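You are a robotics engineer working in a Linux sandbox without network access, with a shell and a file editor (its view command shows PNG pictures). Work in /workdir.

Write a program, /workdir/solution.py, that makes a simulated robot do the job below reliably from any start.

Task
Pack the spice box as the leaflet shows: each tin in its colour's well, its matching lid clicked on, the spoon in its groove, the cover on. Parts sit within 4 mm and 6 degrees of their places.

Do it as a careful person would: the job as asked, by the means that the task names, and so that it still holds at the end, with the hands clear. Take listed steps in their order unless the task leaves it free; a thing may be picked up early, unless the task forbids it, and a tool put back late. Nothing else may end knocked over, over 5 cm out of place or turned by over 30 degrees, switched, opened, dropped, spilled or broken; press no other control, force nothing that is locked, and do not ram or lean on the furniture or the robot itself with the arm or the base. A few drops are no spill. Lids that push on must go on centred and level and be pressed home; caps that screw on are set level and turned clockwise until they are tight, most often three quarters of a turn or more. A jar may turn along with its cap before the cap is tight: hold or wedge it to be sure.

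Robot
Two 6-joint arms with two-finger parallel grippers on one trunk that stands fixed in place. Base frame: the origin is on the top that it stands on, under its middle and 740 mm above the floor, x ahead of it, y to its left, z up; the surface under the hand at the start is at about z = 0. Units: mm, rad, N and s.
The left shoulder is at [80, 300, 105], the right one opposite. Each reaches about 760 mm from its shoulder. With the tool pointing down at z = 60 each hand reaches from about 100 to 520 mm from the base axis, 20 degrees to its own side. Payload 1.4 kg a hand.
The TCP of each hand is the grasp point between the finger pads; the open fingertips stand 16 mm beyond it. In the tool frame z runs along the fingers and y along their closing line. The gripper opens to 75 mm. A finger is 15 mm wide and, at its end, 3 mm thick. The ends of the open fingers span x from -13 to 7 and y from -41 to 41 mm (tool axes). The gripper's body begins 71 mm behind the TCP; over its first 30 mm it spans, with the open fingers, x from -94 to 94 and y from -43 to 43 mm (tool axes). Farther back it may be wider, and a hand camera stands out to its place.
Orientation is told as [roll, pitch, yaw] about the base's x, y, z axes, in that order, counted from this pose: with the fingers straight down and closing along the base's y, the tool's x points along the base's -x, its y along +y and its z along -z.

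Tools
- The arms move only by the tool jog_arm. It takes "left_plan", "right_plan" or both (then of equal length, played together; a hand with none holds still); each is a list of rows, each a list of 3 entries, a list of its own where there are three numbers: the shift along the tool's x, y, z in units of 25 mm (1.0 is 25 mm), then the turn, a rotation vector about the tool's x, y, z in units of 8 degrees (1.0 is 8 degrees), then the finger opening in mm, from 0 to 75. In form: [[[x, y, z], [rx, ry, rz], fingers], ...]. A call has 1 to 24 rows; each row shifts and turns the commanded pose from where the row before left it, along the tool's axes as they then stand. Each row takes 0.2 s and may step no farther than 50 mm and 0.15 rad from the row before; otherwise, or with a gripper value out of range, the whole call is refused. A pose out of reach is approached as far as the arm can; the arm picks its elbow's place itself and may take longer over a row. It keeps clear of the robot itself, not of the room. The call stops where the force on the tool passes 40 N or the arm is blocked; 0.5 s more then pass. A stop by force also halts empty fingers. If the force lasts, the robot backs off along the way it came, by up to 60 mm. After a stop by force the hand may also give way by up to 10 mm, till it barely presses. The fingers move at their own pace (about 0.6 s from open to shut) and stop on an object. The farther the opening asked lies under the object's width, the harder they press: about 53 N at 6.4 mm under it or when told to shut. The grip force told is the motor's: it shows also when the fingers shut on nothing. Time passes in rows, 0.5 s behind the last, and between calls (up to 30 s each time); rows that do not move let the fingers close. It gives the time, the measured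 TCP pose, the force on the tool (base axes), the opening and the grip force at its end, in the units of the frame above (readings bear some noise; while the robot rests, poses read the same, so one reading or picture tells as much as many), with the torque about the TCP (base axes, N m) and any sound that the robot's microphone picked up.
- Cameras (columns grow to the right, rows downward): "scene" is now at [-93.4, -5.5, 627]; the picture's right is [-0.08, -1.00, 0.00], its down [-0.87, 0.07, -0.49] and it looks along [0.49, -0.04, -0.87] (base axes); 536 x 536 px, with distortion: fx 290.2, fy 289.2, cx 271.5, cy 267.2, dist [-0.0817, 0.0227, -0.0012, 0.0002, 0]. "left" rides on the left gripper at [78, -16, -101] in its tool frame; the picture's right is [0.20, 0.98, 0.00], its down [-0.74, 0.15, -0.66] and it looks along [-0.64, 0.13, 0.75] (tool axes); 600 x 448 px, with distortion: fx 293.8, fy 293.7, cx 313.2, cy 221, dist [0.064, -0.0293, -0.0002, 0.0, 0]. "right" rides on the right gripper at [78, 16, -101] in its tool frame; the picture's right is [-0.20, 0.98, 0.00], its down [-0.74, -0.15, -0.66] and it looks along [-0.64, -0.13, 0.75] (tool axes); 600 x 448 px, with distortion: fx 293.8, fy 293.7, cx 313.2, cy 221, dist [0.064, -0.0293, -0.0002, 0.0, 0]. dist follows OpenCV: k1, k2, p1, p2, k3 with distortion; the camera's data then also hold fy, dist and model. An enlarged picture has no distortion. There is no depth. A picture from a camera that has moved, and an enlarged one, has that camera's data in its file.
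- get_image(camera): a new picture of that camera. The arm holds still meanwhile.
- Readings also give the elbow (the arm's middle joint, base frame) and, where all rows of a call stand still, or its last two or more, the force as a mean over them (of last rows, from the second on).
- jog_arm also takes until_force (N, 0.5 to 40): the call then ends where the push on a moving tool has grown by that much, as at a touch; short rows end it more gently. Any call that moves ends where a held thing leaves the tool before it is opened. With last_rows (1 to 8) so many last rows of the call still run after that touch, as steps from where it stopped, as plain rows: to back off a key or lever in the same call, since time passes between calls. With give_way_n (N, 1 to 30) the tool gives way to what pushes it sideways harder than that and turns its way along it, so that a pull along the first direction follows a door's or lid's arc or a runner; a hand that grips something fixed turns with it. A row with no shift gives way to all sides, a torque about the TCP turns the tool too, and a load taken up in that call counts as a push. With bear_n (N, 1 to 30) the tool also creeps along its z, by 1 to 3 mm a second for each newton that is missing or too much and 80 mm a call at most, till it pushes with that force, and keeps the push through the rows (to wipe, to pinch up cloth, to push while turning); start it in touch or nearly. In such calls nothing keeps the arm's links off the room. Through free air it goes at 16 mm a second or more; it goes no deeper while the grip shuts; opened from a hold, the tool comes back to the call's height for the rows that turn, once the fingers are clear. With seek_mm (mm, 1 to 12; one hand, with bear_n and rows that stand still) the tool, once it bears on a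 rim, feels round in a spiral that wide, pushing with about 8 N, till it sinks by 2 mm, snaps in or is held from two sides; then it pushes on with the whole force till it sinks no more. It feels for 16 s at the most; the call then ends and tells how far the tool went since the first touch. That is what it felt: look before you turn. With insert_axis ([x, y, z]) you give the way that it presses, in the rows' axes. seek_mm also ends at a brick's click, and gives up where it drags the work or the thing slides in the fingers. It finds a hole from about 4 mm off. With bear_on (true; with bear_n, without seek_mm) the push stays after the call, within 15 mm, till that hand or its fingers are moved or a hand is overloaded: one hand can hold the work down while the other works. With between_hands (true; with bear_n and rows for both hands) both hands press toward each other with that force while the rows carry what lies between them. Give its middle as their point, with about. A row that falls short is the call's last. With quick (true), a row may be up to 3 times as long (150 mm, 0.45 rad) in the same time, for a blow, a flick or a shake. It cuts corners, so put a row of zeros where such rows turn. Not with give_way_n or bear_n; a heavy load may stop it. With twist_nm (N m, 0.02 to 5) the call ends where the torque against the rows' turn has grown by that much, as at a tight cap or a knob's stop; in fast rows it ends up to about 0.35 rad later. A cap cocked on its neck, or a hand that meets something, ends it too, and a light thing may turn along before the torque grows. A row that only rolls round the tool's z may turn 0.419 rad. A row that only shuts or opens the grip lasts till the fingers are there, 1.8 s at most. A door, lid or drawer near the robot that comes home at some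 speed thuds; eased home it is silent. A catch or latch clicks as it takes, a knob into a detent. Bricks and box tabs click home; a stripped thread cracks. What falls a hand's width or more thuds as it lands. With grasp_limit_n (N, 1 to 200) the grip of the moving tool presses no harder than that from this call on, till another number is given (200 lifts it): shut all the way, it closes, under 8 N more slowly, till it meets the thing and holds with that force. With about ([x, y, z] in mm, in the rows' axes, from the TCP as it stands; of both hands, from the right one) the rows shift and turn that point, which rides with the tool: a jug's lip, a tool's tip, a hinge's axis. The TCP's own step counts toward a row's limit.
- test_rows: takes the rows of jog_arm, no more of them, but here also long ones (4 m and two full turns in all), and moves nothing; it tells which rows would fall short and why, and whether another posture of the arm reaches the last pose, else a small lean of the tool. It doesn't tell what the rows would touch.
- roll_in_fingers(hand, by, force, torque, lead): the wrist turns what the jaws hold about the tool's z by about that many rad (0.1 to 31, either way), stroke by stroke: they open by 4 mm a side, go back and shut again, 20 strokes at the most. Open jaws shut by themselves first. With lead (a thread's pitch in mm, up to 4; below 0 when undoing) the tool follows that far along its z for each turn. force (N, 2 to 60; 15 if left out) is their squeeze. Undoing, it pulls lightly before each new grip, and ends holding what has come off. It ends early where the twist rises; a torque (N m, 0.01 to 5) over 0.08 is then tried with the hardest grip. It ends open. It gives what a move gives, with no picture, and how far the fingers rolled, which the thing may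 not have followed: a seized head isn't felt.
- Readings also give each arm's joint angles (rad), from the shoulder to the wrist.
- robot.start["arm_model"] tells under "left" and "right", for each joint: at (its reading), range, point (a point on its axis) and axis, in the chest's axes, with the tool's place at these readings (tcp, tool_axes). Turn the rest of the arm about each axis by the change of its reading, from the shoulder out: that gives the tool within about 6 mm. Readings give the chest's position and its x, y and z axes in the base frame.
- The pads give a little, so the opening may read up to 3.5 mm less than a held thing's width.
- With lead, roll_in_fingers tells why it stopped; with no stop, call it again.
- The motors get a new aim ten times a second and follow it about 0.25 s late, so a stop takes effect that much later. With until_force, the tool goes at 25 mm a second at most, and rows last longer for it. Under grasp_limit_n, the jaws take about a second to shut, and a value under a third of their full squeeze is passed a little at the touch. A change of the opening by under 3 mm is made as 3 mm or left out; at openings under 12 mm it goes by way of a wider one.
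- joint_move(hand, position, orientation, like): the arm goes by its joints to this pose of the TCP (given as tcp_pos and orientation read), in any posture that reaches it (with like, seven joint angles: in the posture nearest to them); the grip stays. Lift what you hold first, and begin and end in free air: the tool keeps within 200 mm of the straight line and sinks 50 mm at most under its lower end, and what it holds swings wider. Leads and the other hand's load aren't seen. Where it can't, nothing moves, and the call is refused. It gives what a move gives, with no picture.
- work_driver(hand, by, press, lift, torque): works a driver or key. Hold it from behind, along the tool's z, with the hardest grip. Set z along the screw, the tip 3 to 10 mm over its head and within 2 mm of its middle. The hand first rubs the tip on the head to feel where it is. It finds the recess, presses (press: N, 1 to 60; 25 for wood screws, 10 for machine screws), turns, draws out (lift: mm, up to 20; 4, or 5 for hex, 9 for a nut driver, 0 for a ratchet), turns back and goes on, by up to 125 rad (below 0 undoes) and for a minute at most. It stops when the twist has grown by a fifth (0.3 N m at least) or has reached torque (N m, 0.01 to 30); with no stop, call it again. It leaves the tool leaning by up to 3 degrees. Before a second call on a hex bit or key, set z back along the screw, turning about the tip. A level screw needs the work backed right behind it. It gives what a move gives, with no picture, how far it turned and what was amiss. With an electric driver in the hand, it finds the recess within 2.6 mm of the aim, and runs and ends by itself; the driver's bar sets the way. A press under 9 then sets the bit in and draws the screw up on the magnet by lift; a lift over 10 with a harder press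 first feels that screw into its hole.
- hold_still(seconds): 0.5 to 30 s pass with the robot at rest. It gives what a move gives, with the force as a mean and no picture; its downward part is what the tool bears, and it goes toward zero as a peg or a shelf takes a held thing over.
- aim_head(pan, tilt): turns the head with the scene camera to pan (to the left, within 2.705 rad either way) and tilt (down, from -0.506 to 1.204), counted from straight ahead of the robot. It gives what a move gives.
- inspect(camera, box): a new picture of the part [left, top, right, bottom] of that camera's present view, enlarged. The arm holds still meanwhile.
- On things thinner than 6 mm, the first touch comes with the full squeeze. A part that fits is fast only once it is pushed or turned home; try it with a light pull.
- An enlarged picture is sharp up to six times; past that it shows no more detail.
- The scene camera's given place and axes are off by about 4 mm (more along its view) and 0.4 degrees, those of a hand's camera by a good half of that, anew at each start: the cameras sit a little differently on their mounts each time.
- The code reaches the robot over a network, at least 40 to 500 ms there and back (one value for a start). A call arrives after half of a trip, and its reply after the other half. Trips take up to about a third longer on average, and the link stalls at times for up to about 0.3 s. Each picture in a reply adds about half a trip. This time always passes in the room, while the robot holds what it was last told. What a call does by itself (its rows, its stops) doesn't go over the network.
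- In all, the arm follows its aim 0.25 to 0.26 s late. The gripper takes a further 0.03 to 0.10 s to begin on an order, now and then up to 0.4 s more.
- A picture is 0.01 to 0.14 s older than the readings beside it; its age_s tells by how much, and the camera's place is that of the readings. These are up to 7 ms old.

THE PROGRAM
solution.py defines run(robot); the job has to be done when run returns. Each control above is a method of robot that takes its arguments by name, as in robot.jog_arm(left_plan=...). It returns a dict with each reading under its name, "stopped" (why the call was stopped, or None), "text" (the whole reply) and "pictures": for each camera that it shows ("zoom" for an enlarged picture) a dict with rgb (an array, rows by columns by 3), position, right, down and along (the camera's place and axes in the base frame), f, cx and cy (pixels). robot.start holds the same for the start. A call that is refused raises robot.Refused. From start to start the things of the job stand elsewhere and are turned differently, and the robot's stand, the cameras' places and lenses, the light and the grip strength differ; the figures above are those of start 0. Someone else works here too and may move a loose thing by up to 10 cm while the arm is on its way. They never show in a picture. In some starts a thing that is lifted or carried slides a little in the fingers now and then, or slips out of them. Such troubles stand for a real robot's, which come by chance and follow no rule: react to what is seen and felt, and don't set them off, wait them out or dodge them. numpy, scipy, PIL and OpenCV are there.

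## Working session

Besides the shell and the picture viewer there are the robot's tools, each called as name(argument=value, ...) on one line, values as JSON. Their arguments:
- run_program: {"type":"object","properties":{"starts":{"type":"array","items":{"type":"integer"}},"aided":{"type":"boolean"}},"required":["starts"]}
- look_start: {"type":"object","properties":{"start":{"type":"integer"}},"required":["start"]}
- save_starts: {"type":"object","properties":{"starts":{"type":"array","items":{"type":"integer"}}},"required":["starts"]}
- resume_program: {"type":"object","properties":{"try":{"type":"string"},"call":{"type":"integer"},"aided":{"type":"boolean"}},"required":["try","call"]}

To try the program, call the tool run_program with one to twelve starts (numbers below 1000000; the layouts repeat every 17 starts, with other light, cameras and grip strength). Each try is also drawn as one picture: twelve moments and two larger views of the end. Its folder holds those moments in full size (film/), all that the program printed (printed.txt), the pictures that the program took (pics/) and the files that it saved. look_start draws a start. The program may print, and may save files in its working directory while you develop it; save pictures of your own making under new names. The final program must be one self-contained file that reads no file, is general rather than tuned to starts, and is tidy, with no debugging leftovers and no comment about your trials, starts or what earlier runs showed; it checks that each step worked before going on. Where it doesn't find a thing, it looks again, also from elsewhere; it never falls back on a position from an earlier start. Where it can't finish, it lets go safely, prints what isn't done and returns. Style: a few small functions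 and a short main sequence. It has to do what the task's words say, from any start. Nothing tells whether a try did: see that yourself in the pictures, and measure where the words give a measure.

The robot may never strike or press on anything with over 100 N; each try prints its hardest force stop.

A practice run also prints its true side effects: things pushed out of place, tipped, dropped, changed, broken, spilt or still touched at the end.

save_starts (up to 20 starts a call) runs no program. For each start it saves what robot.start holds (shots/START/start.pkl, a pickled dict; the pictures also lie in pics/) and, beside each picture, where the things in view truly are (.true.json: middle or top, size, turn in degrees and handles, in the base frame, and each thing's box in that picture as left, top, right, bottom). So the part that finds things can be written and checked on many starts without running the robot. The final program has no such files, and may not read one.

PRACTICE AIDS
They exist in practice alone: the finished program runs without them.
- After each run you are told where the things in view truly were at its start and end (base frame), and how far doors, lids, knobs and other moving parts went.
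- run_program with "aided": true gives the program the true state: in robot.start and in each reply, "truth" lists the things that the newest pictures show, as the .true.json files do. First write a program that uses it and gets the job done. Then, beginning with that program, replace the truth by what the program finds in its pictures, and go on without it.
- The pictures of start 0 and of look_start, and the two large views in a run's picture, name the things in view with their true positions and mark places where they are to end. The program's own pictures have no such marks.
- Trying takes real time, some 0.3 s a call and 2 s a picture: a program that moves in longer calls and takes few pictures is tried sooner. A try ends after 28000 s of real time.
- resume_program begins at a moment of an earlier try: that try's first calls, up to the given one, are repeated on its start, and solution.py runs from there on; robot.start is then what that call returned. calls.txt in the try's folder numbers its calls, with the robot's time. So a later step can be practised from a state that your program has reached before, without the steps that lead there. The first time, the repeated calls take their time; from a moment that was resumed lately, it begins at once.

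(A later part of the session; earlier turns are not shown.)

```bash
cd /workdir && cat src/p3_vision.py src/p4_arm.py
```

```text
# ---------------------------------------------------------------- seeing

def sample(image, uv):
    flat = np.float32(uv).reshape(-1, 2)
    values = cv2.remap(image, np.resize(flat, (len(flat) // 500 + 1, 500, 2)), None, cv2.INTER_LINEAR)
    return values.reshape(-1, *image.shape[2:])[:len(flat)].reshape(*uv.shape[:-1], *image.shape[2:])


def exposure(colour):
    """The brightness of the table, judged from all pixels with its hue or that of the wood."""
    levels = []
    for paint in (PAINT["table"], PAINT["wood"]):
        ratio = colour[::4, ::4].reshape(-1, 3) / paint
        levels += list(ratio.mean(1)[ratio.std(1) < 0.05 * ratio.mean(1)])
    return np.median(levels) if levels else 1.0


class View:
    """A picture with its camera's pose; clear tells which pixels nothing is known to hide."""

    def __init__(self, picture, pose, balance):
        self.pose, self.focal, self.centre = pose, picture["f"], np.array([picture["cx"], picture["cy"]])
        colour = cv2.GaussianBlur(np.float32(picture["rgb"] / balance), (0, 0), 0.7)
        self.colour = colour / np.float32(exposure(colour[:len(colour) // 2]))
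        self.clear = np.ones(colour.shape[:2], np.float32)
        self.maps = {}

    def project(self, points):
        local = (points - self.pose[:3, 3]) @ self.pose[:3, :3]
        return local[..., :2] / np.maximum(local[..., 2:], 5) * self.focal + self.centre

    def hide(self, solids, margin=3):
        for points in solids:
            hull = cv2.convexHull(np.int32(self.project(points)))
            cv2.fillConvexPoly(self.clear, hull, 0)
            cv2.polylines(self.clear, [hull], True, 0, 2 * margin)

    def unlikeness(self, name):
        """How far each pixel is from a paint in any likely shade; 1 is barely alike."""
        if name not in self.maps:
            paint = np.float32(PAINT[name])
            shade = np.clip(self.colour @ paint / (paint @ paint), 0.55, 1.5)
            self.maps[name] = norm(self.colour - shade[..., None] * paint, axis=2) / (0.06 + 0.4 * paint.std())
        return self.maps[name]

    def likeness(self, name, uv):
        return np.exp(-sample(self.unlikeness(name), uv) ** 2)

    def outline(self, edges, poses):
        """The edges' pixels at these poses, and the unit steps from there into their paint."""
        rotations, origins = np.swapaxes(poses[..., :3, :3], -1, -2), poses[..., None, :3, 3]
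        points = edges[:, :3] @ rotations + origins
        uv = self.project(points)
        along = unit(self.project(points + edges[:, 3:] @ rotations) - uv)
        return uv, along[..., ::-1] * [1, -1]


def contrast(view, model, poses, width):
    """For each pose, how well the paints show inside the model's edges and not outside."""
    total, count = 0, 0
    for paint, edges in model.items():
        uv, inward = view.outline(edges, poses)
        step = inward * (width * view.focal / norm(poses[:, :3, 3] - view.pose[:3, 3], axis=1))[:, None, None]
        seen = sample(view.clear, uv + step) * sample(view.clear, uv - step)
        total += ((view.likeness(paint, uv + step) - view.likeness(paint, uv - step)) * seen).sum(1)
        count += (seen.sum(1) + len(edges)) / 2
    return total / count


def trace(view, paint, edges, pose, reach):
    """Rows of model point, inward step, pixel where the paint really ends, and whether it was found."""
    uv, inward = view.outline(edges, pose)
    steps = np.arange(-reach - 2, reach + 2.1, 0.5)
    probes = uv[:, None] + steps[:, None] * inward[:, None]
    colours, unlike = sample(view.colour, probes), sample(view.unlikeness(paint), probes)
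    change = norm(colours[:, 4:-2] - colours[:, 2:-4], axis=2)
    before, here, after = change[:, :-2], change[:, 1:-1], change[:, 2:]
    inside, rise = unlike[:, 8:], unlike[:, :-8] - unlike[:, 8:]
    merit = (here >= before) * (here >= after) * np.clip(rise, 0, 2) * np.exp(-(inside / (1.2 + 0.2 * abs(rise))) ** 2)
    best = np.arange(len(uv)), (merit * np.exp(-(steps[4:-4] / reach) ** 2)).argmax(1)
    bend = np.minimum(before[best] - 2 * here[best] + after[best], -1e-6)
    offset = steps[best[1] + 4] + 0.25 * (before[best] - after[best]) / bend
    seen = sample(view.clear, probes[:, 2:-2]).min(1) > 0.99
    return np.c_[edges[:, :3], inward, uv + offset[:, None] * inward, merit[best] > 0.2][seen]


Fit = namedtuple("Fit", "pose share count")


def fit(view, model, pose, spread, reach=6):
    """Move a model onto its edges. spread holds the likely errors of pose, in mm and degrees about
    its own axes. Tells the share of the unhidden edge points that agree, and their count."""
    scale, state = np.r_[spread[:3], np.radians(spread[3:])], np.zeros(6)

    def placed(state):
        return pose @ frame(state[:3] * scale[:3], turn(state[3:] * scale[3:]))

    def misses(state):
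        return ((view.project(carry(placed(state), found[:, :3])) - found[:, 5:7]) * found[:, 3:5]).sum(1)

    for reach in np.geomspace(reach, 2, 5).round():
        traced = np.vstack([trace(view, paint, edges, placed(state), reach) for paint, edges in model.items()])
        found = traced[traced[:, 7] > 0]
        for _ in range(4):
            miss = misses(state)
            slopes = np.transpose([misses(state + 0.01 * axis) - miss for axis in np.eye(6)]) / 0.01
            weighted = slopes.T / (1 + (miss / (0.3 * reach)) ** 2) ** 2
            state = state - np.linalg.solve(weighted @ slopes + np.eye(6), weighted @ miss + state)
    count = int((abs(misses(state)) < 1).sum())
    return Fit(placed(state), count / max(len(traced), 1), count)


def find_box(view, guess, spread=(50, 50, 12, 3, 3, 12)):
    """Search at random round the guess for poses that bring each ring near its colour, then fit."""
    random = np.random.default_rng(0)
    scale, steps = np.r_[spread[:3], np.radians(spread[3:])], np.zeros((1, 6))
    rings = [(cv2.distanceTransform(np.uint8((view.unlikeness(colour) > 1) | (view.clear == 0)), cv2.DIST_L2, 3),
              arc(26, BOX_TOP, 10, centre=WELLS[colour])) for colour in BOX]
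    for pixels in (20, 10, 5, 3, 2):
        steps = steps[random.integers(len(steps), size=2000)] + random.normal(size=(2000, 6)) * scale
        poses = np.tile(np.eye(4), (len(steps), 1, 1))
        poses[:, :3, :3], poses[:, :3, 3] = Rotation.from_rotvec(steps[:, 3:]).as_matrix(), steps[:, :3]
        poses = guess @ poses
        nearness = sum(sample(np.exp(-away / pixels), view.outline(ring, poses)[0]).sum(1) for away, ring in rings)
        order = np.argsort(-nearness)
        steps, scale = steps[order[:20]], np.minimum(scale, np.array([0.5, 0.5, 0.4, 0.002, 0.002, 0.004]) * pixels)
    return fit(view, BOX, poses[order[0]], spread, 6)


def facing(view, pose):
    """The same pose of a round thing, spun so that its -x side is toward the camera."""
    return pose @ upright((0, 0, 0), heading(-carry(inv(pose), view.pose[:3, 3])))


def find_round(view, model, spots):
    """The best fit of a round thing's model among these spots on the table, or None."""
    paint, edges = list(model.items())[-1]
    tops = view.project(spots + UP * edges[:, 2].max())
    spots = spots[view.likeness(paint, tops) * sample(view.clear, tops) > 0.2]
    if len(spots) == 0:
        return None
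    poses = np.tile(np.eye(4), (len(spots), 1, 1))
    poses[:, :3, 3], poses[:, :3, 0] = spots, unit((spots - view.pose[:3, 3]) * [1, 1, 0])
    poses[:, :3, 1] = np.cross(UP, poses[:, :3, 0])
    scores = contrast(view, {paint: edges[::2] for paint, edges in model.items()}, poses, 4)
    found = fit(view, model, poses[scores.argmax()], (10, 10, 3, 0.3, 0.3, 0.01))
    return found, contrast(view, model, found.pose[None], 2.5)[0]

# ---------------------------------------------------------------- the arms

JOINTS = [0, 1, 3, 4, 5, 6]
FRICTION = np.array([4.5, 12, 12, 9, 7, 9]) / 1000  # how far each joint trails its command, rad


def camera_pose(picture):
    axes = np.transpose([picture["right"], picture["down"], picture["along"]])
    return frame(picture["position"], Rotation.from_matrix(axes).as_matrix())


class Arm:
    """One arm. Its readings are off by a fixed angle in each joint; its methods work in true poses."""

    def __init__(self, robot, side):
        self.robot, self.side = robot, side
        model, chest = robot.start["arm_model"][side], np.array(robot.start["chest position"])
        self.rest, self.limits = np.array(model["at"])[JOINTS], np.array(model["range"])[JOINTS]
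        self.points, self.axes = np.array(model["point"])[JOINTS] + chest, unit(np.array(model["axis"])[JOINTS])
        self.tool = frame(model["tcp"] + chest, Rotation.from_matrix(np.transpose(model["tool_axes"])).as_matrix())
        self.offsets, self.balance, self.grip = np.zeros(6), None, 75
        self.command, self.adrift, self.trail = self.tool, False, 0.75 * np.array([-FRICTION, FRICTION])
        self.note(robot.start)
        self.told_mount = self.mount = inv(self.forward(self.joints)[0]) @ camera_pose(robot.start["pictures"][side])

    def forward(self, joints):
        """The tool's pose at these joint angles, and its Jacobian."""
        pose, points, axes = np.eye(4), [], []
        for point, axis, angle in zip(self.points, self.axes, joints - self.rest):
            points.append(carry(pose, point))
            axes.append(pose[:3, :3] @ axis)
            rotation = turn(axis * angle)
            pose = pose @ frame(point - rotation @ point, rotation)
        pose = pose @ self.tool
        return pose, np.c_[np.cross(axes, pose[:3, 3] - points), axes].T

    def solve(self, pose, joints):
        """The joint angles for a pose, starting from joints, and whether they reach it."""
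        weight = np.array([1, 1, 1, 200, 200, 200])
        for _ in range(30):
            now, jacobian = self.forward(joints)
            miss, jacobian = gap(now, pose) * weight, jacobian * weight[:, None]
            if abs(miss).max() < 0.02:
                break
            step = np.linalg.solve(jacobian.T @ jacobian + 25 * np.eye(6), jacobian.T @ miss)
            joints = np.clip(joints + step * min(1, 0.4 / abs(step).max()), *self.limits.T)
        return joints, abs(miss).max() < 0.5

    def note(self, reply):
        self.reply, self.width = reply, reply[self.side + "_grip_width"]
        roll, pitch, yaw = np.degrees(reply[self.side + "_orientation"])
        told = hand_pose(reply[self.side + "_tcp_pos"], yaw, -pitch, roll)
        self.joints = self.solve(told, np.array(reply[self.side + "_joint angles"])[JOINTS])[0]

    @property
    def pose(self):
        return self.forward(self.joints + self.offsets)[0]

    def reaches(self, *poses):
        """Whether all poses are in reach with the elbow still bent and no joint at its stop."""
        for pose in poses:
            bearing = heading(pose[:3, 3] - self.points[0])
            joints, reached = self.solve(pose, np.r_[-bearing, self.rest[1:]])
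            if not reached or joints[2] < 0.45 or abs(joints - self.offsets - self.limits.T).min() < 0.03:
                return False
        return True

    def rows(self, commands):
        rows, last = [], self.command
        for command in commands:
            for pose in between(last, command, 45, 0.14):
                step, last = gap(np.eye(4), inv(last) @ pose), pose
                rows.append([list(step[:3] / 25), list(np.degrees(step[3:]) / 8), self.grip])
        return rows

    def allows(self, *poses):
        """Whether the robot would go through these poses without meeting itself."""
        goals = [self.solve(pose, self.joints)[0] - self.offsets for pose in poses]
        commands = [self.command] + [self.forward(goal)[0] for goal in goals]
        steps = [gap(np.eye(4), inv(a) @ b) for a, b in zip(commands, commands[1:])]
        rows = [[list(step[:3] / 25), list(np.degrees(step[3:]) / 8), self.grip] for step in steps]
        return "would fall short" not in self.robot.test_rows(**{self.side + "_plan": rows})["text"]

    def send(self, rows, **options):
        """Play rows; tells whether they all ran as given."""
        for first in range(0, len(rows), 24):
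            self.note(self.robot.jog_arm(**{self.side + "_plan": rows[first:first + 24]}, **options))
            cut = self.reply["stopped"] or "out of reach" in self.reply["text"]
            if cut or options:
                self.adrift, self.command = True, self.forward(self.joints)[0]
                return not cut
        return True

    def move(self, *poses, stride=30, touch=False):
        """Go in straight lines through the poses, leading each joint by what it is known to trail."""
        goal = turned = self.joints
        start, way, commands = self.pose, np.zeros(6), []
        for end in poses:
            for pose in between(start, end, stride, 0.1):
                goal = self.solve(pose, goal + self.offsets)[0] - self.offsets
                way = np.clip(way + (goal - turned) / 0.002, -1, 1)
                lead = np.where(way > 0, way * self.trail[1], -way * self.trail[0])
                turned = goal
                commands.append(self.forward(goal + lead)[0])
            start = end
        rows, self.command = self.rows(commands), commands[-1]
        done = self.send(rows)
        if done and not touch and not self.adrift:
            self.trail += 0.5 * (np.array([way == -1, way == 1]) * np.clip(goal - self.joints, -0.01, 0.01))
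        self.dbg = way, goal - self.joints, lead
        return done

    def stay(self, rows, grip=None, **options):
        self.grip = self.grip if grip is None else grip
        return self.send([[[0, 0, 0], [0, 0, 0], self.grip]] * rows, **options)

    def anchor(self):
        """After a touch the commanded pose is unknown: set it anew, in free air."""
        if self.adrift:
            angles = Rotation.from_matrix(self.command[:3, :3] @ np.diag([-1, 1, -1])).as_euler("xyz")
            self.note(self.robot.joint_move(hand=self.side, position=list(self.command[:3, 3]), orientation=list(angles)))
            self.adrift = False

    def look(self, box=(0, 0, 600, 448)):
        """Take a picture. The first, of the bare table, also tells the colour cast and the camera's seat."""
        picture = self.robot.inspect(camera=self.side, box=list(box))["pictures"]["zoom"]
        self.joints = self.solve(camera_pose(picture) @ inv(self.told_mount), self.joints)[0]
        if self.balance is None:
            self.balance = np.median(picture["rgb"][:150].reshape(-1, 3), axis=0)
            fingers = fit(View(picture, self.mount, self.balance), finger_model(self.width), np.eye(4), (3, 2, 3, 0.2, 0.2, 0.2), 12)
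            self.mount = inv(fingers.pose) @ self.mount
        view = View(picture, self.pose @ self.mount, self.balance)
        view.hide([carry(self.pose, solid) for solid in finger_solids(self.width)])
        return view


def calibrate(arms, sightings):
    """Set each arm's joint offsets so that all sightings (arm, joints, view, box pose) agree on the box."""
    marks = np.array([(*well, BOX_TOP) for well in WELLS.values()])
    pixels = [view.project(carry(box, marks)) for _, _, view, box in sightings]
    guess = upright(sightings[0][3][:3, 3] * [1, 1, 0], heading(sightings[0][3][:3, 0]))
    spread = np.r_[np.tile([0.04] * 6 + [0.5] * 3 + [0.003] * 3, 2), 50, 50, 1.5, 0.002, 0.002, 0.2]

    def misses(state):
        errors, rows = (state * spread).reshape(5, 6), [state]
        for (arm, joints, view, _), seen in zip(sightings, pixels):
            k = 2 * arms.index(arm)
            view.pose = arm.forward(joints + errors[k])[0] @ nudge(arm.mount, errors[k + 1])
            rows.append((view.project(carry(nudge(guess, errors[4]), marks)) - seen).ravel() / 0.7)
        return np.concatenate(rows)

    errors = (least_squares(misses, np.zeros(30), loss="soft_l1").x * spread).reshape(5, 6)
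    for k, arm in enumerate(arms):
        arm.offsets, arm.mount = errors[2 * k], nudge(arm.mount, errors[2 * k + 1])
    box = nudge(guess, errors[4])
    return box
```

```bash
cd /workdir && cat dev/build.sh dev/tail.py dev/show.py dev/e1.py dev/e2.py tmp/w3.py tmp/t5.py; ls dev tmp runs
```

```text
#!/bin/bash
# build.sh [experiment.py]  -> solution.py with the development wrappers;  build.sh final -> the plain program
cd /workdir
if [ "$1" = final ]; then python -c "import sys;sys.path.insert(0,'dev');import replay;open('solution.py','w').write(replay.source())"
else python -c "import sys;sys.path.insert(0,'dev');import replay;open('solution.py','w').write(replay.source())"; cat $1 dev/tail.py >> solution.py </dev/null; fi
python -m py_compile solution.py && wc -l solution.py


# ======== development wrappers (not part of the final program)
import pickle as _pk, sys as _sys, traceback as _tb, time as _time
np.set_printoptions(suppress=True, linewidth=200, precision=2)
LOG = []
_OUT = open("out.txt", "w")
_T = [0.0]
def say(*a):
    print(f"{_T[0]:6.1f}", *[f"{x:.2f}" if isinstance(x, float) else x for x in a], file=_OUT, flush=True)
class _Proxy:
    def __init__(s, r): s._r = r; s.start = r.start; s.Refused = r.Refused; s.n = 0; s.truth = None
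    def __getattr__(s, name):
        def call(**k):
            r = getattr(s._r, name)(**k); s.n += 1
            _T[0] = r.get("t", _T[0])
            if r.get("truth"): s.truth = r["truth"]
            odd = {a: b for a, b in r.items() if not a.startswith(("left_", "right_", "chest", "left joints", "right joints")) and a not in ("text", "t", "pictures", "truth") and b is not None}
            if odd and name != "inspect": say("   >", s.n, name, {a: b for a, b in k.items() if "plan" not in a}, odd)
            return r
        return call
_vinit = View.__init__
def _vi(s, picture, pose, balance, *a, **k):
    _vinit(s, picture, pose, balance, *a, **k); s.id = len(LOG)
    LOG.append(dict(pic=dict(picture, rgb=cv2.imencode(".png", picture["rgb"])[1]), pose=pose, balance=balance, t=_T[0], fits=[]))
View.__init__ = _vi
_fit = fit
def fit(view, model, pose, spread, *a, **k):
    F = _fit(view, model, pose, spread, *a, **k)
    LOG[view.id]["fits"].append(dict(model=model, prior=pose, spread=spread, pose=F.pose, share=F.share, count=F.count, clear=cv2.imencode(".png", np.uint8(view.clear))[1]))
    return F
_move = Arm.move
MOVES = []
def _mv(s, *p, **k):
    r = _move(s, *p, **k); MOVES.append((s.side, _T[0], *s.dbg, gap(p[-1], s.pose), s.width, k)); return r
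Arm.move = _mv
_run = run
def run(robot):
    try: _run(_Proxy(robot))
    except Exception: say(_tb.format_exc()); print("CRASH", _tb.format_exc()[-300:])
    _pk.dump(MOVES, open("moves.pkl", "wb")); _pk.dump(LOG, open("log.pkl", "wb"))
# show.py run ids... : overlays of logged fits
import sys; sys.path.insert(0,'/workdir/dev')
from replay import *
def views(run):
    S=load(); out=[]
    for l in pickle.load(open(glob.glob(f'/workdir/runs/{run}')[0]+'/log.pkl','rb')):
        l['pic']['rgb']=cv2.imdecode(l['pic']['rgb'],1); out.append(l)
    return S,out
def overlay(S,l,fits=None):
    v=S.View(l['pic'],l['pose'],l['balance']); im=l['pic']['rgb'].copy()
    for f in (l['fits'] if fits is None else fits):
        for p,e in f['model'].items():
            for u in v.outline(e,f['pose'])[0]: cv2.circle(im,tuple(np.clip(u,-999,999).round().astype(int)),1,(0,255,0) if f['share']>.5 else (255,0,255),-1)
    return im
if __name__=='__main__':
    S,L=views(sys.argv[1]); ims=[]
    if len(sys.argv)==2: print(' '.join(f"{i}:{l['t']:.0f}" for i,l in enumerate(L))); sys.exit()
    for a in sys.argv[2:]:
        if a.startswith('t'): t=float(a[1:]); i=int(np.argmin([abs(l['t']-t)-1e-6*k for k,l in enumerate(L)]))
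        else: i=int(a)
        im=overlay(S,L[i]); cv2.putText(im,f"{i} t{L[i]['t']:.0f}",(4,20),0,.7,(255,255,255),2); ims.append(im)
    n=len(ims); mont(ims,'/workdir/tmp/a.png',2 if n in(2,4) else 3 if n<=9 else 4,1 if n<=4 else .8 if n<=9 else .65)
ZOOM=(163,70,463,294)
G=np.array([(x,y,0) for x in range(70,720,4) for y in range(-450,450,4)],float)
def grasp_pose(p,yaw,lean,z,back):
    return hand_pose(p*[1,1,0]+UP*(p[2]+z)-back*np.array([np.cos(np.radians(yaw)),np.sin(np.radians(yaw)),0]),yaw,lean)
def tilt(P): return np.degrees(P[:2,2])
def solid(P,r,z0,z1): return carry(P,np.r_[arc(r,z0,16),arc(r,z1,16)][:,:3])
def pick(A,model,p,yaw,z,back,opening,r,h):
    A.grip=opening
    A.move(raised(A.pose,max(0,130-A.pose[2,3])),grasp_pose(p*[1,1,0]+UP*100,yaw,20,z,back),grasp_pose(p+UP*45,yaw,20,z,back))
    v=A.look(); F,sc=find_round(v,model,G[norm(G-p,axis=1)<40]); say('hover',F.pose[:3,3],F.share,F.count,sc)
    v=A.look((163,20,463,244)); F=fit(v,model,F.pose,(3,3,3,.3,.3,.01)); say('hover zoom',F.pose[:3,3],F.share,F.count)
    g=grasp_pose(F.pose[:3,3],yaw,20,z,back)
    A.move(raised(g,30),g,stride=15)
    v=A.look(ZOOM); F=fit(v,model,facing(v,F.pose),(3,3,3,.3,.3,.01),10); say('down',F.pose[:3,3],F.share,F.count,'err',gap(g,A.pose)[:3])
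    A.stay(1,grip=0); say('shut',A.width,A.reply[A.side+'_grasp_force'],gap(g,A.pose)[:3])
    H=inv(A.pose)@F.pose
    v=A.look(ZOOM); F=fit(v,model,facing(v,F.pose),(3,3,3,5,5,.01),12); say('held',F.pose[:3,3],tilt(F.pose),F.share,F.count)
    H=inv(A.pose)@F.pose
    A.move(raised(g,h))
    v=A.look(ZOOM); F=fit(v,model,facing(v,A.pose@H),(3,3,3,5,5,.01),10); H2=inv(A.pose)@F.pose; say('lifted',H[:3,3],H2[:3,3],tilt(F.pose),F.share,F.count,'err',gap(raised(g,h),A.pose)[:3])
    return H2
def aimed(A,H,target,yaw):
    P=hand_pose((0,0,0),yaw,20); ax=(P@H)[:3,2]; P=frame((0,0,0),turn(np.cross(ax,UP)))@P
    return frame(target-(P@H)[:3,3])@P
def run(robot):
    L=Arm(robot,'left'); R=Arm(robot,'right')
    L.move(hand_pose((330,250,180),-20,10),hand_pose((170,130,180),-58,5)); L.look()
    S=[];views=[]
    for p,yaw,lean in (((330,200,170),-20,10),((340,110,170),0,15),((400,150,150),-60,20),((300,330,200),5,10)):
        L.move(hand_pose(p,yaw,lean)); v=L.look(); F=find_box(v,upright((400,110,0))); say('box',F.share,F.count)
        if F.share>.55: S.append((L,L.joints,v,F.pose))
    box=calibrate([L,R],S); say('box',box[:3,3],np.degrees(L.offsets))
    L.move(hand_pose((330,330,170),5,10)); v=L.look(); g=G[(G[:,1]>box[1,3]+140)&(G[:,0]<560)]
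    red=find_round(v,tin_model('red'),g)[0].pose[:3,3]; yel=find_round(v,tin_model('yellow'),g)[0].pose[:3,3]
    L.move(hand_pose((440,290,170),0,20)); v=L.look()
    rl=find_round(v,lid_model('red'),G[norm(G-[510,275,0],axis=1)<50])[0].pose[:3,3]
    yl=S and None
    L.move(hand_pose((170,200,150),-45,10)); v=L.look()
    yl=find_round(v,lid_model('yellow'),G[norm(G-[205,185,0],axis=1)<60])[0].pose[:3,3]
    say(red,yel,rl,yl)
    az=lambda p:np.degrees(heading(p-L.points[0]))
    seat={}
    for c,p in (('red',red),('yellow',yel)):
        M=tin_model(c); H=pick(L,M,p,az(p),42,5,70,22,60)
        w=carry(box,[*WELLS[c],0]); yaw=az(w)
        L.move(aimed(L,H,w+UP*60,yaw),aimed(L,H,w+UP*38,yaw))
        for k in range(3):
            v=L.look(ZOOM); F=fit(v,M,facing(v,L.pose@H),(3,3,3,5,5,.01),10); H=inv(L.pose)@F.pose
            v.hide([solid(F.pose,22,0,40)]); B=fit(v,BOX,box,(3,3,2,.2,.2,.5),10); w=carry(B.pose,[*WELLS[c],0])
            say('align',H[:3,3],tilt(F.pose),F.share,F.count,'box',B.share,B.count,gap(box,B.pose)[:3],'off',F.pose[:3,3]-w)
            if k<2: L.move(aimed(L,H,w+UP*33,yaw))
        for z in (24,15,6,3):
            L.move(aimed(L,H,w+UP*z,yaw),stride=4); v=L.look(ZOOM); say('ins',z,(L.pose@H)[:3,3]-w,L.reply['left_wrist_force'])
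        L.stay(1,grip=50); L.move(raised(L.pose,35)); v=L.look(ZOOM)
        F=fit(v,{c+' spice':M[c+' spice']},facing(v,upright(w+UP*6)),(3,3,3,2,2,.01),12); say('seated',F.pose[:3,3]-w,tilt(F.pose),F.share); seat[c]=F.pose
    for c,p in (('red',rl),('yellow',yl)):
        M=lid_model(c); H=pick(L,M,p,az(p),29,4,40,25,70)
        w=seat[c][:3,3]+UP*40; yaw=az(w)
        L.move(aimed(L,H,w+UP*30,yaw),aimed(L,H,w+UP*18,yaw))
        v=L.look(ZOOM); F=fit(v,M,facing(v,L.pose@H),(3,3,3,5,5,.01),10); H=inv(L.pose)@F.pose
        v.hide([solid(F.pose,25,0,10)]); T=fit(v,{c+' spice':tin_model(c)[c+' spice']},facing(v,seat[c]),(2,2,1,.3,.3,.01),10); w=T.pose[:3,3]+UP*40
        say('align',H[:3,3],tilt(F.pose),F.share,F.count,'tin',T.share,T.count,gap(seat[c],T.pose)[:3],'off',F.pose[:3,3]-w)
        for z in (6,3,0,-3,-6):
            L.move(aimed(L,H,w+UP*z,yaw),stride=4); v=L.look(ZOOM); F=fit(v,M,facing(v,L.pose@H),(3,3,3,5,5,.01),10)
            say('ins',z,(L.pose@H)[:3,3]-w,F.pose[:3,3]-w,tilt(F.pose),L.reply['left_wrist_force'])
        L.stay(10,bear_n=28,insert_axis=list(-L.pose[2,:3])); say(L.reply['text'].replace('\n',' | ')[:900])
        v=L.look(ZOOM); F=fit(v,M,facing(v,L.pose@H),(3,3,3,5,5,.01),10); say('pressed',(L.pose@H)[:3,3]-w,F.pose[:3,3]-w,tilt(F.pose))
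        L.stay(1,grip=35); L.move(raised(L.pose,35)); L.anchor(); v=L.look(ZOOM)
        F=fit(v,M,facing(v,F.pose),(3,3,3,5,5,.01),10); say('left',F.pose[:3,3]-w,tilt(F.pose),F.share)
    L.move(raised(L.pose,40))
def run(robot):
    L=Arm(robot,'left'); R=Arm(robot,'right'); S=[]
    for A,poses in ((L,[((170,130,180),-58,5),((330,200,170),-20,10),((340,110,170),0,15),((400,150,150),-60,20),((300,330,200),5,10)]),
                    (R,[((150,-170,180),55,5),((330,-20,160),15,15),((340,40,160),50,20),((420,20,150),60,30),((300,-200,180),30,10)])):
        A.move(raised(A.pose,40))
        for p,yaw,lean in poses:
            A.move(hand_pose(p,yaw,lean)); v=A.look(); F=find_box(v,upright((400,110,0))); say('box',F.share,F.count)
            if F.share>.7 and F.count>90: S.append((A,A.joints,v,F.pose))
    box=calibrate([L,R],S); say('box',box[:3,3],np.degrees(heading(box[:3,0])),np.degrees(L.offsets),np.degrees(R.offsets))
    tr={t['name']:t for t in robot.start['truth']}; tr.update({t['name']:t for t in robot.truth})
    P=lambda t:upright((*t['centre'][:2],0),np.radians(t['yaw']))
    T=box@inv(P(tr['spice box'])@upright((0,0,0),np.pi/2)); sp=T@P(tr['spice spoon']); cv=T@P(tr['spice box cover'])@upright((0,0,0),np.pi/2)
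    LOG[0]['poses']=dict(box=box,spoon=sp,cover=cv)
    Z=(163,20,463,244)
    def go(A,p,yaw,lean,roll=0,z=(None,)):
        A.move(hand_pose(p,yaw,lean,roll))
        for b in z: A.look(*([b] if b else [])); say(len(LOG)-1,A.side,np.array(p),yaw,lean)
    s=sp[:3,3]; c=cv[:3,3]; b=box[:3,3]
    go(L,(400,250,160),-10,20,z=()); go(L,s+[-45,20,100],-15,25,z=(Z,)); go(L,s+[-25,25,85],-75,35,-20,z=(Z,))
    go(L,(400,250,160),-10,20,z=()); go(L,b+[-92,10,100],-90,30,z=(None,)); go(L,b+[-100,-20,90],0,15,z=(None,));go(L,b+[-120,150,70],-45,30,z=(None,)); go(L,(300,330,170),5,10,z=())
    go(R,c+[-60,-40,150],30,20); go(R,c+[0,0,130],45,35); go(R,c+[-5,-5,105],45,35,z=(None,(163,70,463,294)))
    go(R,c+[-110,130,130],-30,25); go(R,c+[-110,100,95],-30,35); go(R,(300,-200,180),30,10,z=())
import sys; sys.path.insert(0,'dev'); sys.path.insert(0,'tmp')
from w import *
from scipy.optimize import minimize
V={i:S.View(L[i]['pic'],L[i]['pose'],L[i]['balance']) for i in range(len(L))}
for i,v in V.items():
    l=L[i]; side='left' if 11<i<17 or i<6 else 'right'
    mount=S.frame((78,-16 if side=='left' else 16,-101),S.Rotation.from_matrix(np.array([[.2,.98,0],[-.74,.15,-.66],[-.64,.13,.75]] if side=='left' else [[-.2,.98,0],[-.74,-.15,-.66],[-.64,-.13,.75]]).T).as_matrix())
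    v.hide([S.carry(v.pose@S.inv(mount),s) for s in S.finger_solids(75)],10)
def spoon(p,eye):
    x0,w,ch,zr,zb,rb,zm,rm=p
    H=np.r_[S.block((x0,51),(ch-w,w-ch),(ch,19-ch)),S.block((x0+ch,51-ch),(-w,w),(ch,19-ch)),S.block((x0+ch,51-ch),(ch-w,w-ch),(0,19))]
    return {'handle':S.silhouette(H,eye,3),'brass':S.silhouette(S.lathe((10.5,zr),(rm,zm),(rb,zb),centre=(-40.5,0)),eye,3)}
def cover(p,eye):
    h,t,r,z0,z1,r1=p
    return {'frame':S.silhouette(S.block((-121,121),(-104,104),(0,h)),eye,8),'wood':S.loop(np.array([(-1,-1,0),(-1,1,0),(1,1,0),(1,-1,0)])*[121-t,104-t,0]+[0,0,h],8),
            'brass':S.silhouette(S.lathe((r,z0),(r,z1),(r1,80)),eye,3)}
ims=[]
for name,fn,p,ids in(('spoon',spoon,[-13.5,5.5,1.2,14,3,5,8,9.5],(12,13)),('cover',cover,[56,5,11.3,74,78,9.5],(17,18,19,20,21,22))):
    p=np.array(p,float); poses={i:P[name] for i in ids}
    for it in range(5):
        T={}
        for i in ids:
            eye=S.carry(S.inv(poses[i]),V[i].pose[:3,3]); F=S.fit(V[i],fn(p,eye),poses[i],(5,5,4,.5,.5,2),25 if it==0 and name=='spoon' else 8); poses[i]=F.pose
            m=fn(p,eye); t=np.vstack([S.trace(V[i],k,e,F.pose,4) for k,e in m.items()]); T[i]=t[t[:,7]>0],eye,F
        from scipy.optimize import least_squares
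        def res(x):
            o=[(x[:len(p)]-p)/3]
                s=x[len(p)+6*k:][:6]; t,eye,F=T[i]; e=np.vstack(list(fn(x[:len(p)],eye).values())); uv,n=V[i].outline(e,poses[i]@S.frame(s[:3],S.turn(s[3:]/100)))
                j=(np.linalg.norm(uv[None]-t[:,None,5:7],axis=2)+30*(1-t[:,3:5]@n.T)).argmin(1); o+= [((uv[j]-t[:,5:7])*n[j]).sum(1),s/3]
            return np.concatenate(o)
        x=least_squares(res,np.r_[p,np.zeros(6*len(ids))],loss='cauchy',diff_step=None,max_nfev=10).x; p=x[:len(p)]
    print(name,p,[(round(T[i][2].share,2),S.gap(P[name],poses[i])[:3]) for i in ids])
    for i in ids[:2] if name=='spoon' else (17,19,20,22): ims.append(overlay(S,L[i],[dict(model=fn(p,T[i][1]),pose=poses[i],share=1)]))
mont(ims,'tmp/a.png',3,.9)
import sys; sys.path.insert(0,'dev')
from surveyed import *
S=load()
if not os.path.exists('tmp/surv.pkl') or len(sys.argv)>1:
    out=[]
    for f in SURV:
        arms,box,views,truth=surveyed(S,f)
        for v in views: v.maps={}; v.colour=v.colour.astype(np.float16); v.clear=v.clear.astype(np.uint8)
        out.append((f,box,views,truth))
    pickle.dump(out,open('tmp/surv.pkl','wb'))
D=pickle.load(open('tmp/surv.pkl','rb'))
G=np.array([(x,y,0) for x in range(70,720,4) for y in range(-450,450,4)],float)
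rec=[];C={};crops={}
t0=time.time()
for f,box,views,truth in D:
    tb=truth['spice box']; T=box@S.inv(S.upright((*tb['centre'][:2],0),np.radians(tb['yaw']+90)))
    tp={(n.split()[0],'lid' if 'lid' in n else 'tin'):S.carry(T,[*t['centre'][:2],0]) for n,t in truth.items() if 'tin' in n}
    b=S.carry(S.inv(box),G); G2=G[(abs(b[:,0])>135)|(abs(b[:,1])>120)]
    for vi,v in enumerate(views):
        v.colour=v.colour.astype(np.float32); v.clear=v.clear.astype(np.float32)
        v.hide([S.carry(box,[(x,y,z) for x in(-115,115) for y in(-97,97) for z in(0,28)])],0)
        g=G2[np.linalg.norm(G2-v.pose[:3,3],axis=1)<420]
        for c in S.WELLS:
            for kind,M in(('tin',S.tin_model(c)),('lid',S.lid_model(c))):
                r=S.find_round(v,M,g); p=tp.get((c,kind))
                vis=p is not None and np.linalg.norm(p-v.pose[:3,3])<400 and S.sample(v.clear,v.project(p+S.arc(25,20,12)[:,:3])).mean()>.8
                if r is None: rec.append((c,kind,vis,False,0,0,0,0,0)); continue
                F,sc=r; ok=p is not None and np.linalg.norm(F.pose[:2,3]-p[:2])<25
                if p is None: ok=None
                rec.append((c,kind,vis,ok,F.share,F.count,sc,F.pose[2,3],np.linalg.norm(F.pose[:3,3]-v.pose[:3,3])))
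                u=v.project(F.pose[:3,3]+[0,0,15]).astype(int); im=cv2.getRectSubPix(draw(v,M,F.pose),(110,110),tuple(map(float,u)))
                cv2.putText(im,f'{c[:3]} {kind} {F.share:.2f} {sc:.2f}',(1,10),0,.35,(255,255,255)); crops[len(rec)-1]=im
                if (ok and F.share>.4) or (ok is None and F.share>.9 and sc>.5):
                    for k,pts in ([('lid',S.arc(16,10,20,60,300)),('side',S.arc(25,5,20,140,220))] if kind=='lid' else [('label',np.r_[S.arc(22,11,20,120,240),S.arc(22,26,20,120,240)]),('spice',S.arc(8,37,20))]):
                        uv=v.project(S.carry(F.pose,pts[:,:3])); k_=S.sample(v.clear,uv)>.99
                        if k_.mean()>.8: C.setdefault((c,k),[]).append(np.median([S.sample(v.colour[...,j].copy(),uv[k_]) for j in range(3)],axis=1))
        v.maps={}; v.colour=None
print(time.time()-t0)
pickle.dump((rec,crops,C),open("tmp/det.pkl","wb"))
for c in S.WELLS:
  for kind in('tin','lid'):
    R=[r for r in rec if r[:2]==(c,kind)]; g=np.array([r[4:] for r in R if r[3] and r[2]]).reshape(-1,5); b=np.array([r[4:] for r in R if r[3] is not None and not r[3]]).reshape(-1,5)
    pc=lambda a,q:np.percentile(a,q) if len(a) else 0
    print(f'{c:7}{kind} vis',sum(r[2] for r in R),'hit',len(g),'share',pc(g[:,0],[10,50]),'sc',pc(g[:,2],[10,50]),'z',pc(g[:,3],[10,50,90]),'| false share',pc(b[:,0],[90,100]),'sc',pc(b[:,2],[90,100]))
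pickle.dump((rec,crops,C),open('tmp/det.pkl','wb'))
for c,x in sorted(C.items()):
  if c[1] in('lid','side') and c[0] in('brown','blue','purple','orange'):
    x=np.array(x); m=np.median(x,0); sh=x@m/(m@m); print(c,len(x),m,'sh',np.percentile(sh,[3,97]),'res',np.percentile(np.linalg.norm(x-sh[:,None]*m,axis=1),[90]))
dev:
an1.py
an2.py
base_exp.py
build.sh
cam.py
core.py
e1.py
e2.py
kin.py
mont.py
replay.py
show.py
surv.py
surveyed.py
tail.py

runs:
002_start14
003_start0
003_start14
003_start8
004_start2
005_start5
006_start5
007_start13
007_start7
008_start0
008_start1
008_start11
008_start12
008_start15
008_start3
008_start4
008_start5
008_start8
008_start9
009_start3
009_start9
010_start3
011_start3

tmp:
a.png
b.png
boxfits.pkl
det.pkl
g.py
g2.py
j.py
m.py
m0.png
m1.png
sol.py
surv.pkl
t1.py
t2.py
t3.py
t4.py
t5.py
t6.py
tab.py
true_003_0.pkl
true_003_14.pkl
true_003_8.pkl
w.py
w2.py
w3.py
```

```bash
cd /workdir && cat dev/replay.py dev/surveyed.py dev/surv.py dev/mont.py; cat runs/010_start3/out.txt | head -80; ls shots | head -30
```

```text
import sys,pickle,glob,numpy as np,cv2,time,importlib.util,os
sys.path.insert(0,'/workdir/dev')
from mont import mont
np.set_printoptions(suppress=True,linewidth=200,precision=2)
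def source(): return '\n'.join(open(f).read() for f in sorted(glob.glob('/workdir/src/p*.py')))
def load():
    open('/workdir/tmp/sol.py','w').write(source())
    sp=importlib.util.spec_from_file_location('sol','/workdir/tmp/sol.py'); m=importlib.util.module_from_spec(sp); sys.modules['sol']=m; sp.loader.exec_module(m); return m
class Fake:
    class Refused(Exception): pass
    def __init__(s,start): s.start=start; s.pic=None
    def inspect(s,**k): return dict(s.r,pictures=dict(zoom=s.pic))
SURV=sorted(glob.glob('/workdir/runs/00[78]_start*/log.pkl'))
from replay import *
VERB=os.environ.get('VERB')
def surveyed(S,f,cache={}):
    d=pickle.load(open(f,'rb')); R=Fake(d['start']); arms=[]; sights=[]; Ls=[]
    def look(A,l): R.r=l['r'];R.pic=l['pic'];A.note(l['r']); return A.look()
    for side,near,ks in(('left',-1,(0,1,2)),('right',-4,(0,1))):
        A=S.Arm(R,side); arms.append(A); L=[l for l in d['log'] if l['side']==side]; Ls.append(L)
        look(A,L[near])
        for k in range(len(L)):
            v=look(A,L[k]); F=S.find_box(v,S.upright((400,110,0)))
            if VERB: print(side[0],k,f'{F.share:.2f}',F.count,end='|')
            if F.share>.55 and F.count>70: sights.append((A,A.joints,v,F.pose))
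    box=S.calibrate(arms,sights)
    truth={}
    for l in d['log']:
        for t in l['truth']: truth[t['name']]=t
    return arms,box,[look(A,l) for A,L in zip(arms,Ls) for l in L],truth
def draw(view,model,pose,im=None,col=(0,255,0)):
    if im is None:
        im=np.clip(view.colour*[150,132,110],0,255).astype(np.uint8); im[view.clear<.5]//=2
    for p,e in model.items():
        uv,n=view.outline(e,pose)
        for u in uv: cv2.circle(im,tuple(np.clip(u,-999,999).round().astype(int)),0,col,-1)
    return im
from scipy.spatial.transform import Rotation as Rot
import pickle
JOINTS = [0, 1, 3, 4, 5, 6]
DOWN = np.diag([-1.0, 1.0, -1.0])
LOG=[]
def hand_pose(position, yaw, lean, roll=0.0):
    yaw, lean, roll = np.radians([yaw, lean, roll])
    return frame(position, turn(UP * yaw) @ turn([0, -lean, 0]) @ turn([roll, 0, 0]) @ DOWN)
def gap(a, b):
    return np.r_[b[:3, 3] - a[:3, 3], turn_of(b[:3, :3] @ a[:3, :3].T)]
class Arm:
    def __init__(self, robot, side):
        self.robot, self.side = robot, side
        model, chest = robot.start['arm_model'][side], np.array(robot.start['chest position'])
        self.rest, self.limits = np.array(model['at'])[JOINTS], np.array(model['range'])[JOINTS]
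        self.points, self.axes = np.array(model['point'])[JOINTS] + chest, unit(np.array(model['axis'])[JOINTS])
        self.tool = frame(model['tcp'] + chest, turn(turn_of(np.array(model['tool_axes']).T)))
        self.aim=self.tool; self.last=robot.start; self.grip=75
    def go(self,T):
        g=gap(self.aim,T); n=int(max(1,np.ceil(np.linalg.norm(g[:3])/40),np.ceil(np.linalg.norm(g[3:])/.14))); rows=[]; A=self.aim
        for k in range(1,n+1):
            B=frame(self.aim[:3,3]+g[:3]*k/n,turn(g[3:]*k/n)@self.aim[:3,:3]); D=inv(A)@B; A=B
            rows.append([(D[:3,3]/25).tolist(),(np.degrees(turn_of(D))/8).tolist(),self.grip])
        t=self.robot.test_rows(**{self.side+'_plan':rows[:24]})['text']
        if 'short' in t and 'would fall short' in t: print(self.side,T[:3,3],t); return False
        for i in range(0,n,24): self.last=self.robot.jog_arm(**{self.side+'_plan':rows[i:i+24]})
        self.aim=T
        if self.last['stopped']: print(self.last['stopped'])
        return True
    def pic(self,box=(0,0,600,448)):
        r=self.robot.inspect(camera=self.side,box=list(box))
        LOG.append(dict(kind='pic',side=self.side,pic=r['pictures']['zoom'],truth=r.get('truth'),r={k:v for k,v in self.last.items() if k not in('pictures','truth')}))
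def run(robot):
    import sys; sys.stdout=open('out.txt','w')
    L,R=Arm(robot,'left'),Arm(robot,'right')
    for A,poses in ((L,[((330,200,170),-20,10),((340,110,170),0,15),((400,150,150),-60,20),((450,300,170),0,20),((300,330,200),5,10),((230,330,160),5,10),((165,315,140),5,7),((170,130,180),-58,5)]),
                    (R,[((330,-20,160),15,15),((340,40,160),50,20),((290,50,170),80,15),((150,-170,180),55,5),((165,-320,140),-10,7),((300,-310,200),0,10),((450,-370,170),-10,20)])):
        for p,yaw,lean in poses:
            if A.go(hand_pose(p,yaw,lean)): A.pic()
    pickle.dump(dict(start=robot.start,log=LOG),open('log.pkl','wb'))
import cv2,numpy as np
def mont(ims,path,cols=3,scale=1.0,rgb=True):
    ims=[cv2.resize(i,None,fx=scale,fy=scale,interpolation=cv2.INTER_AREA) if scale!=1 else i for i in ims]
    h=max(i.shape[0] for i in ims); w=max(i.shape[1] for i in ims)
    rows=-(-len(ims)//cols); out=np.zeros((rows*h,cols*w,3),np.uint8)
    for k,i in enumerate(ims):
        if i.ndim==2: i=np.dstack([i]*3)
        out[k//cols*h:k//cols*h+i.shape[0],k%cols*w:k%cols*w+i.shape[1]]=i
    cv2.imwrite(path,out[...,::-1] if rgb else out)
   3.8 box 0.93 167
   6.2 box 0.99 248
   8.0 box 1.00 278
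  11.1 box 0.97 242
  14.5 box 0.96 219
  18.4 box 0.73 138
  21.0 box 0.98 243
  23.4 box 0.95 272
  24.9 box 0.94 233
  27.7 box 0.84 148
  27.7 box [387.43 113.66  -2.61] 2.25 [-1.36  0.59  0.3   2.26 -1.09 -0.21] [ 0.63  1.46 -1.44  1.1  -1.14  2.17]
  32.1 12 left [505.02 199.23  95.01] -15 25
  32.1 Traceback (most recent call last):
  File "solution.py", line 480, in run
    try: _run(_Proxy(robot))
         ~~~~^^^^^^^^^^^^^^^
  File "solution.py", line 443, in run
    go(L,(400,250,160),-10,20,z=()); go(L,s+[-45,20,100],-15,25,z=(Z,)); go(L,s+[-25,25,85],-75,35,-20,z=(Z,))
                                                                         ~~^^^^^^^^^^^^^^^^^^^^^^^^^^^^^^^^^^^
  File "solution.py", line 440, in go
    A.move(hand_pose(p,yaw,lean,roll))
    ~~~~~~^^^^^^^^^^^^^^^^^^^^^^^^^^^^
  File "solution.py", line 378, in move
    self.send(rows, **options)
    ~~~~~~~~~^^^^^^^^^^^^^^^^^
  File "solution.py", line 359, in send
    self.note(self.robot.jog_arm(**{self.side + "_plan": rows[first:first + 24]}, **options))
              ~~~~~~~~~~~~~~~~~~^^^^^^^^^^^^^^^^^^^^^^^^^^^^^^^^^^^^^^^^^^^^^^^^^^^^^^^^^^^^
  File "solution.py", line 461, in call
    r = getattr(s._r, name)(**k); s.n += 1
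           ~~~~~~~~~~~~^^
Refused: row 11 steps farther than a row can; nothing moved

0
1
10
11
12
13
14
15
16
2
3
4
5
6
7
8
9
```

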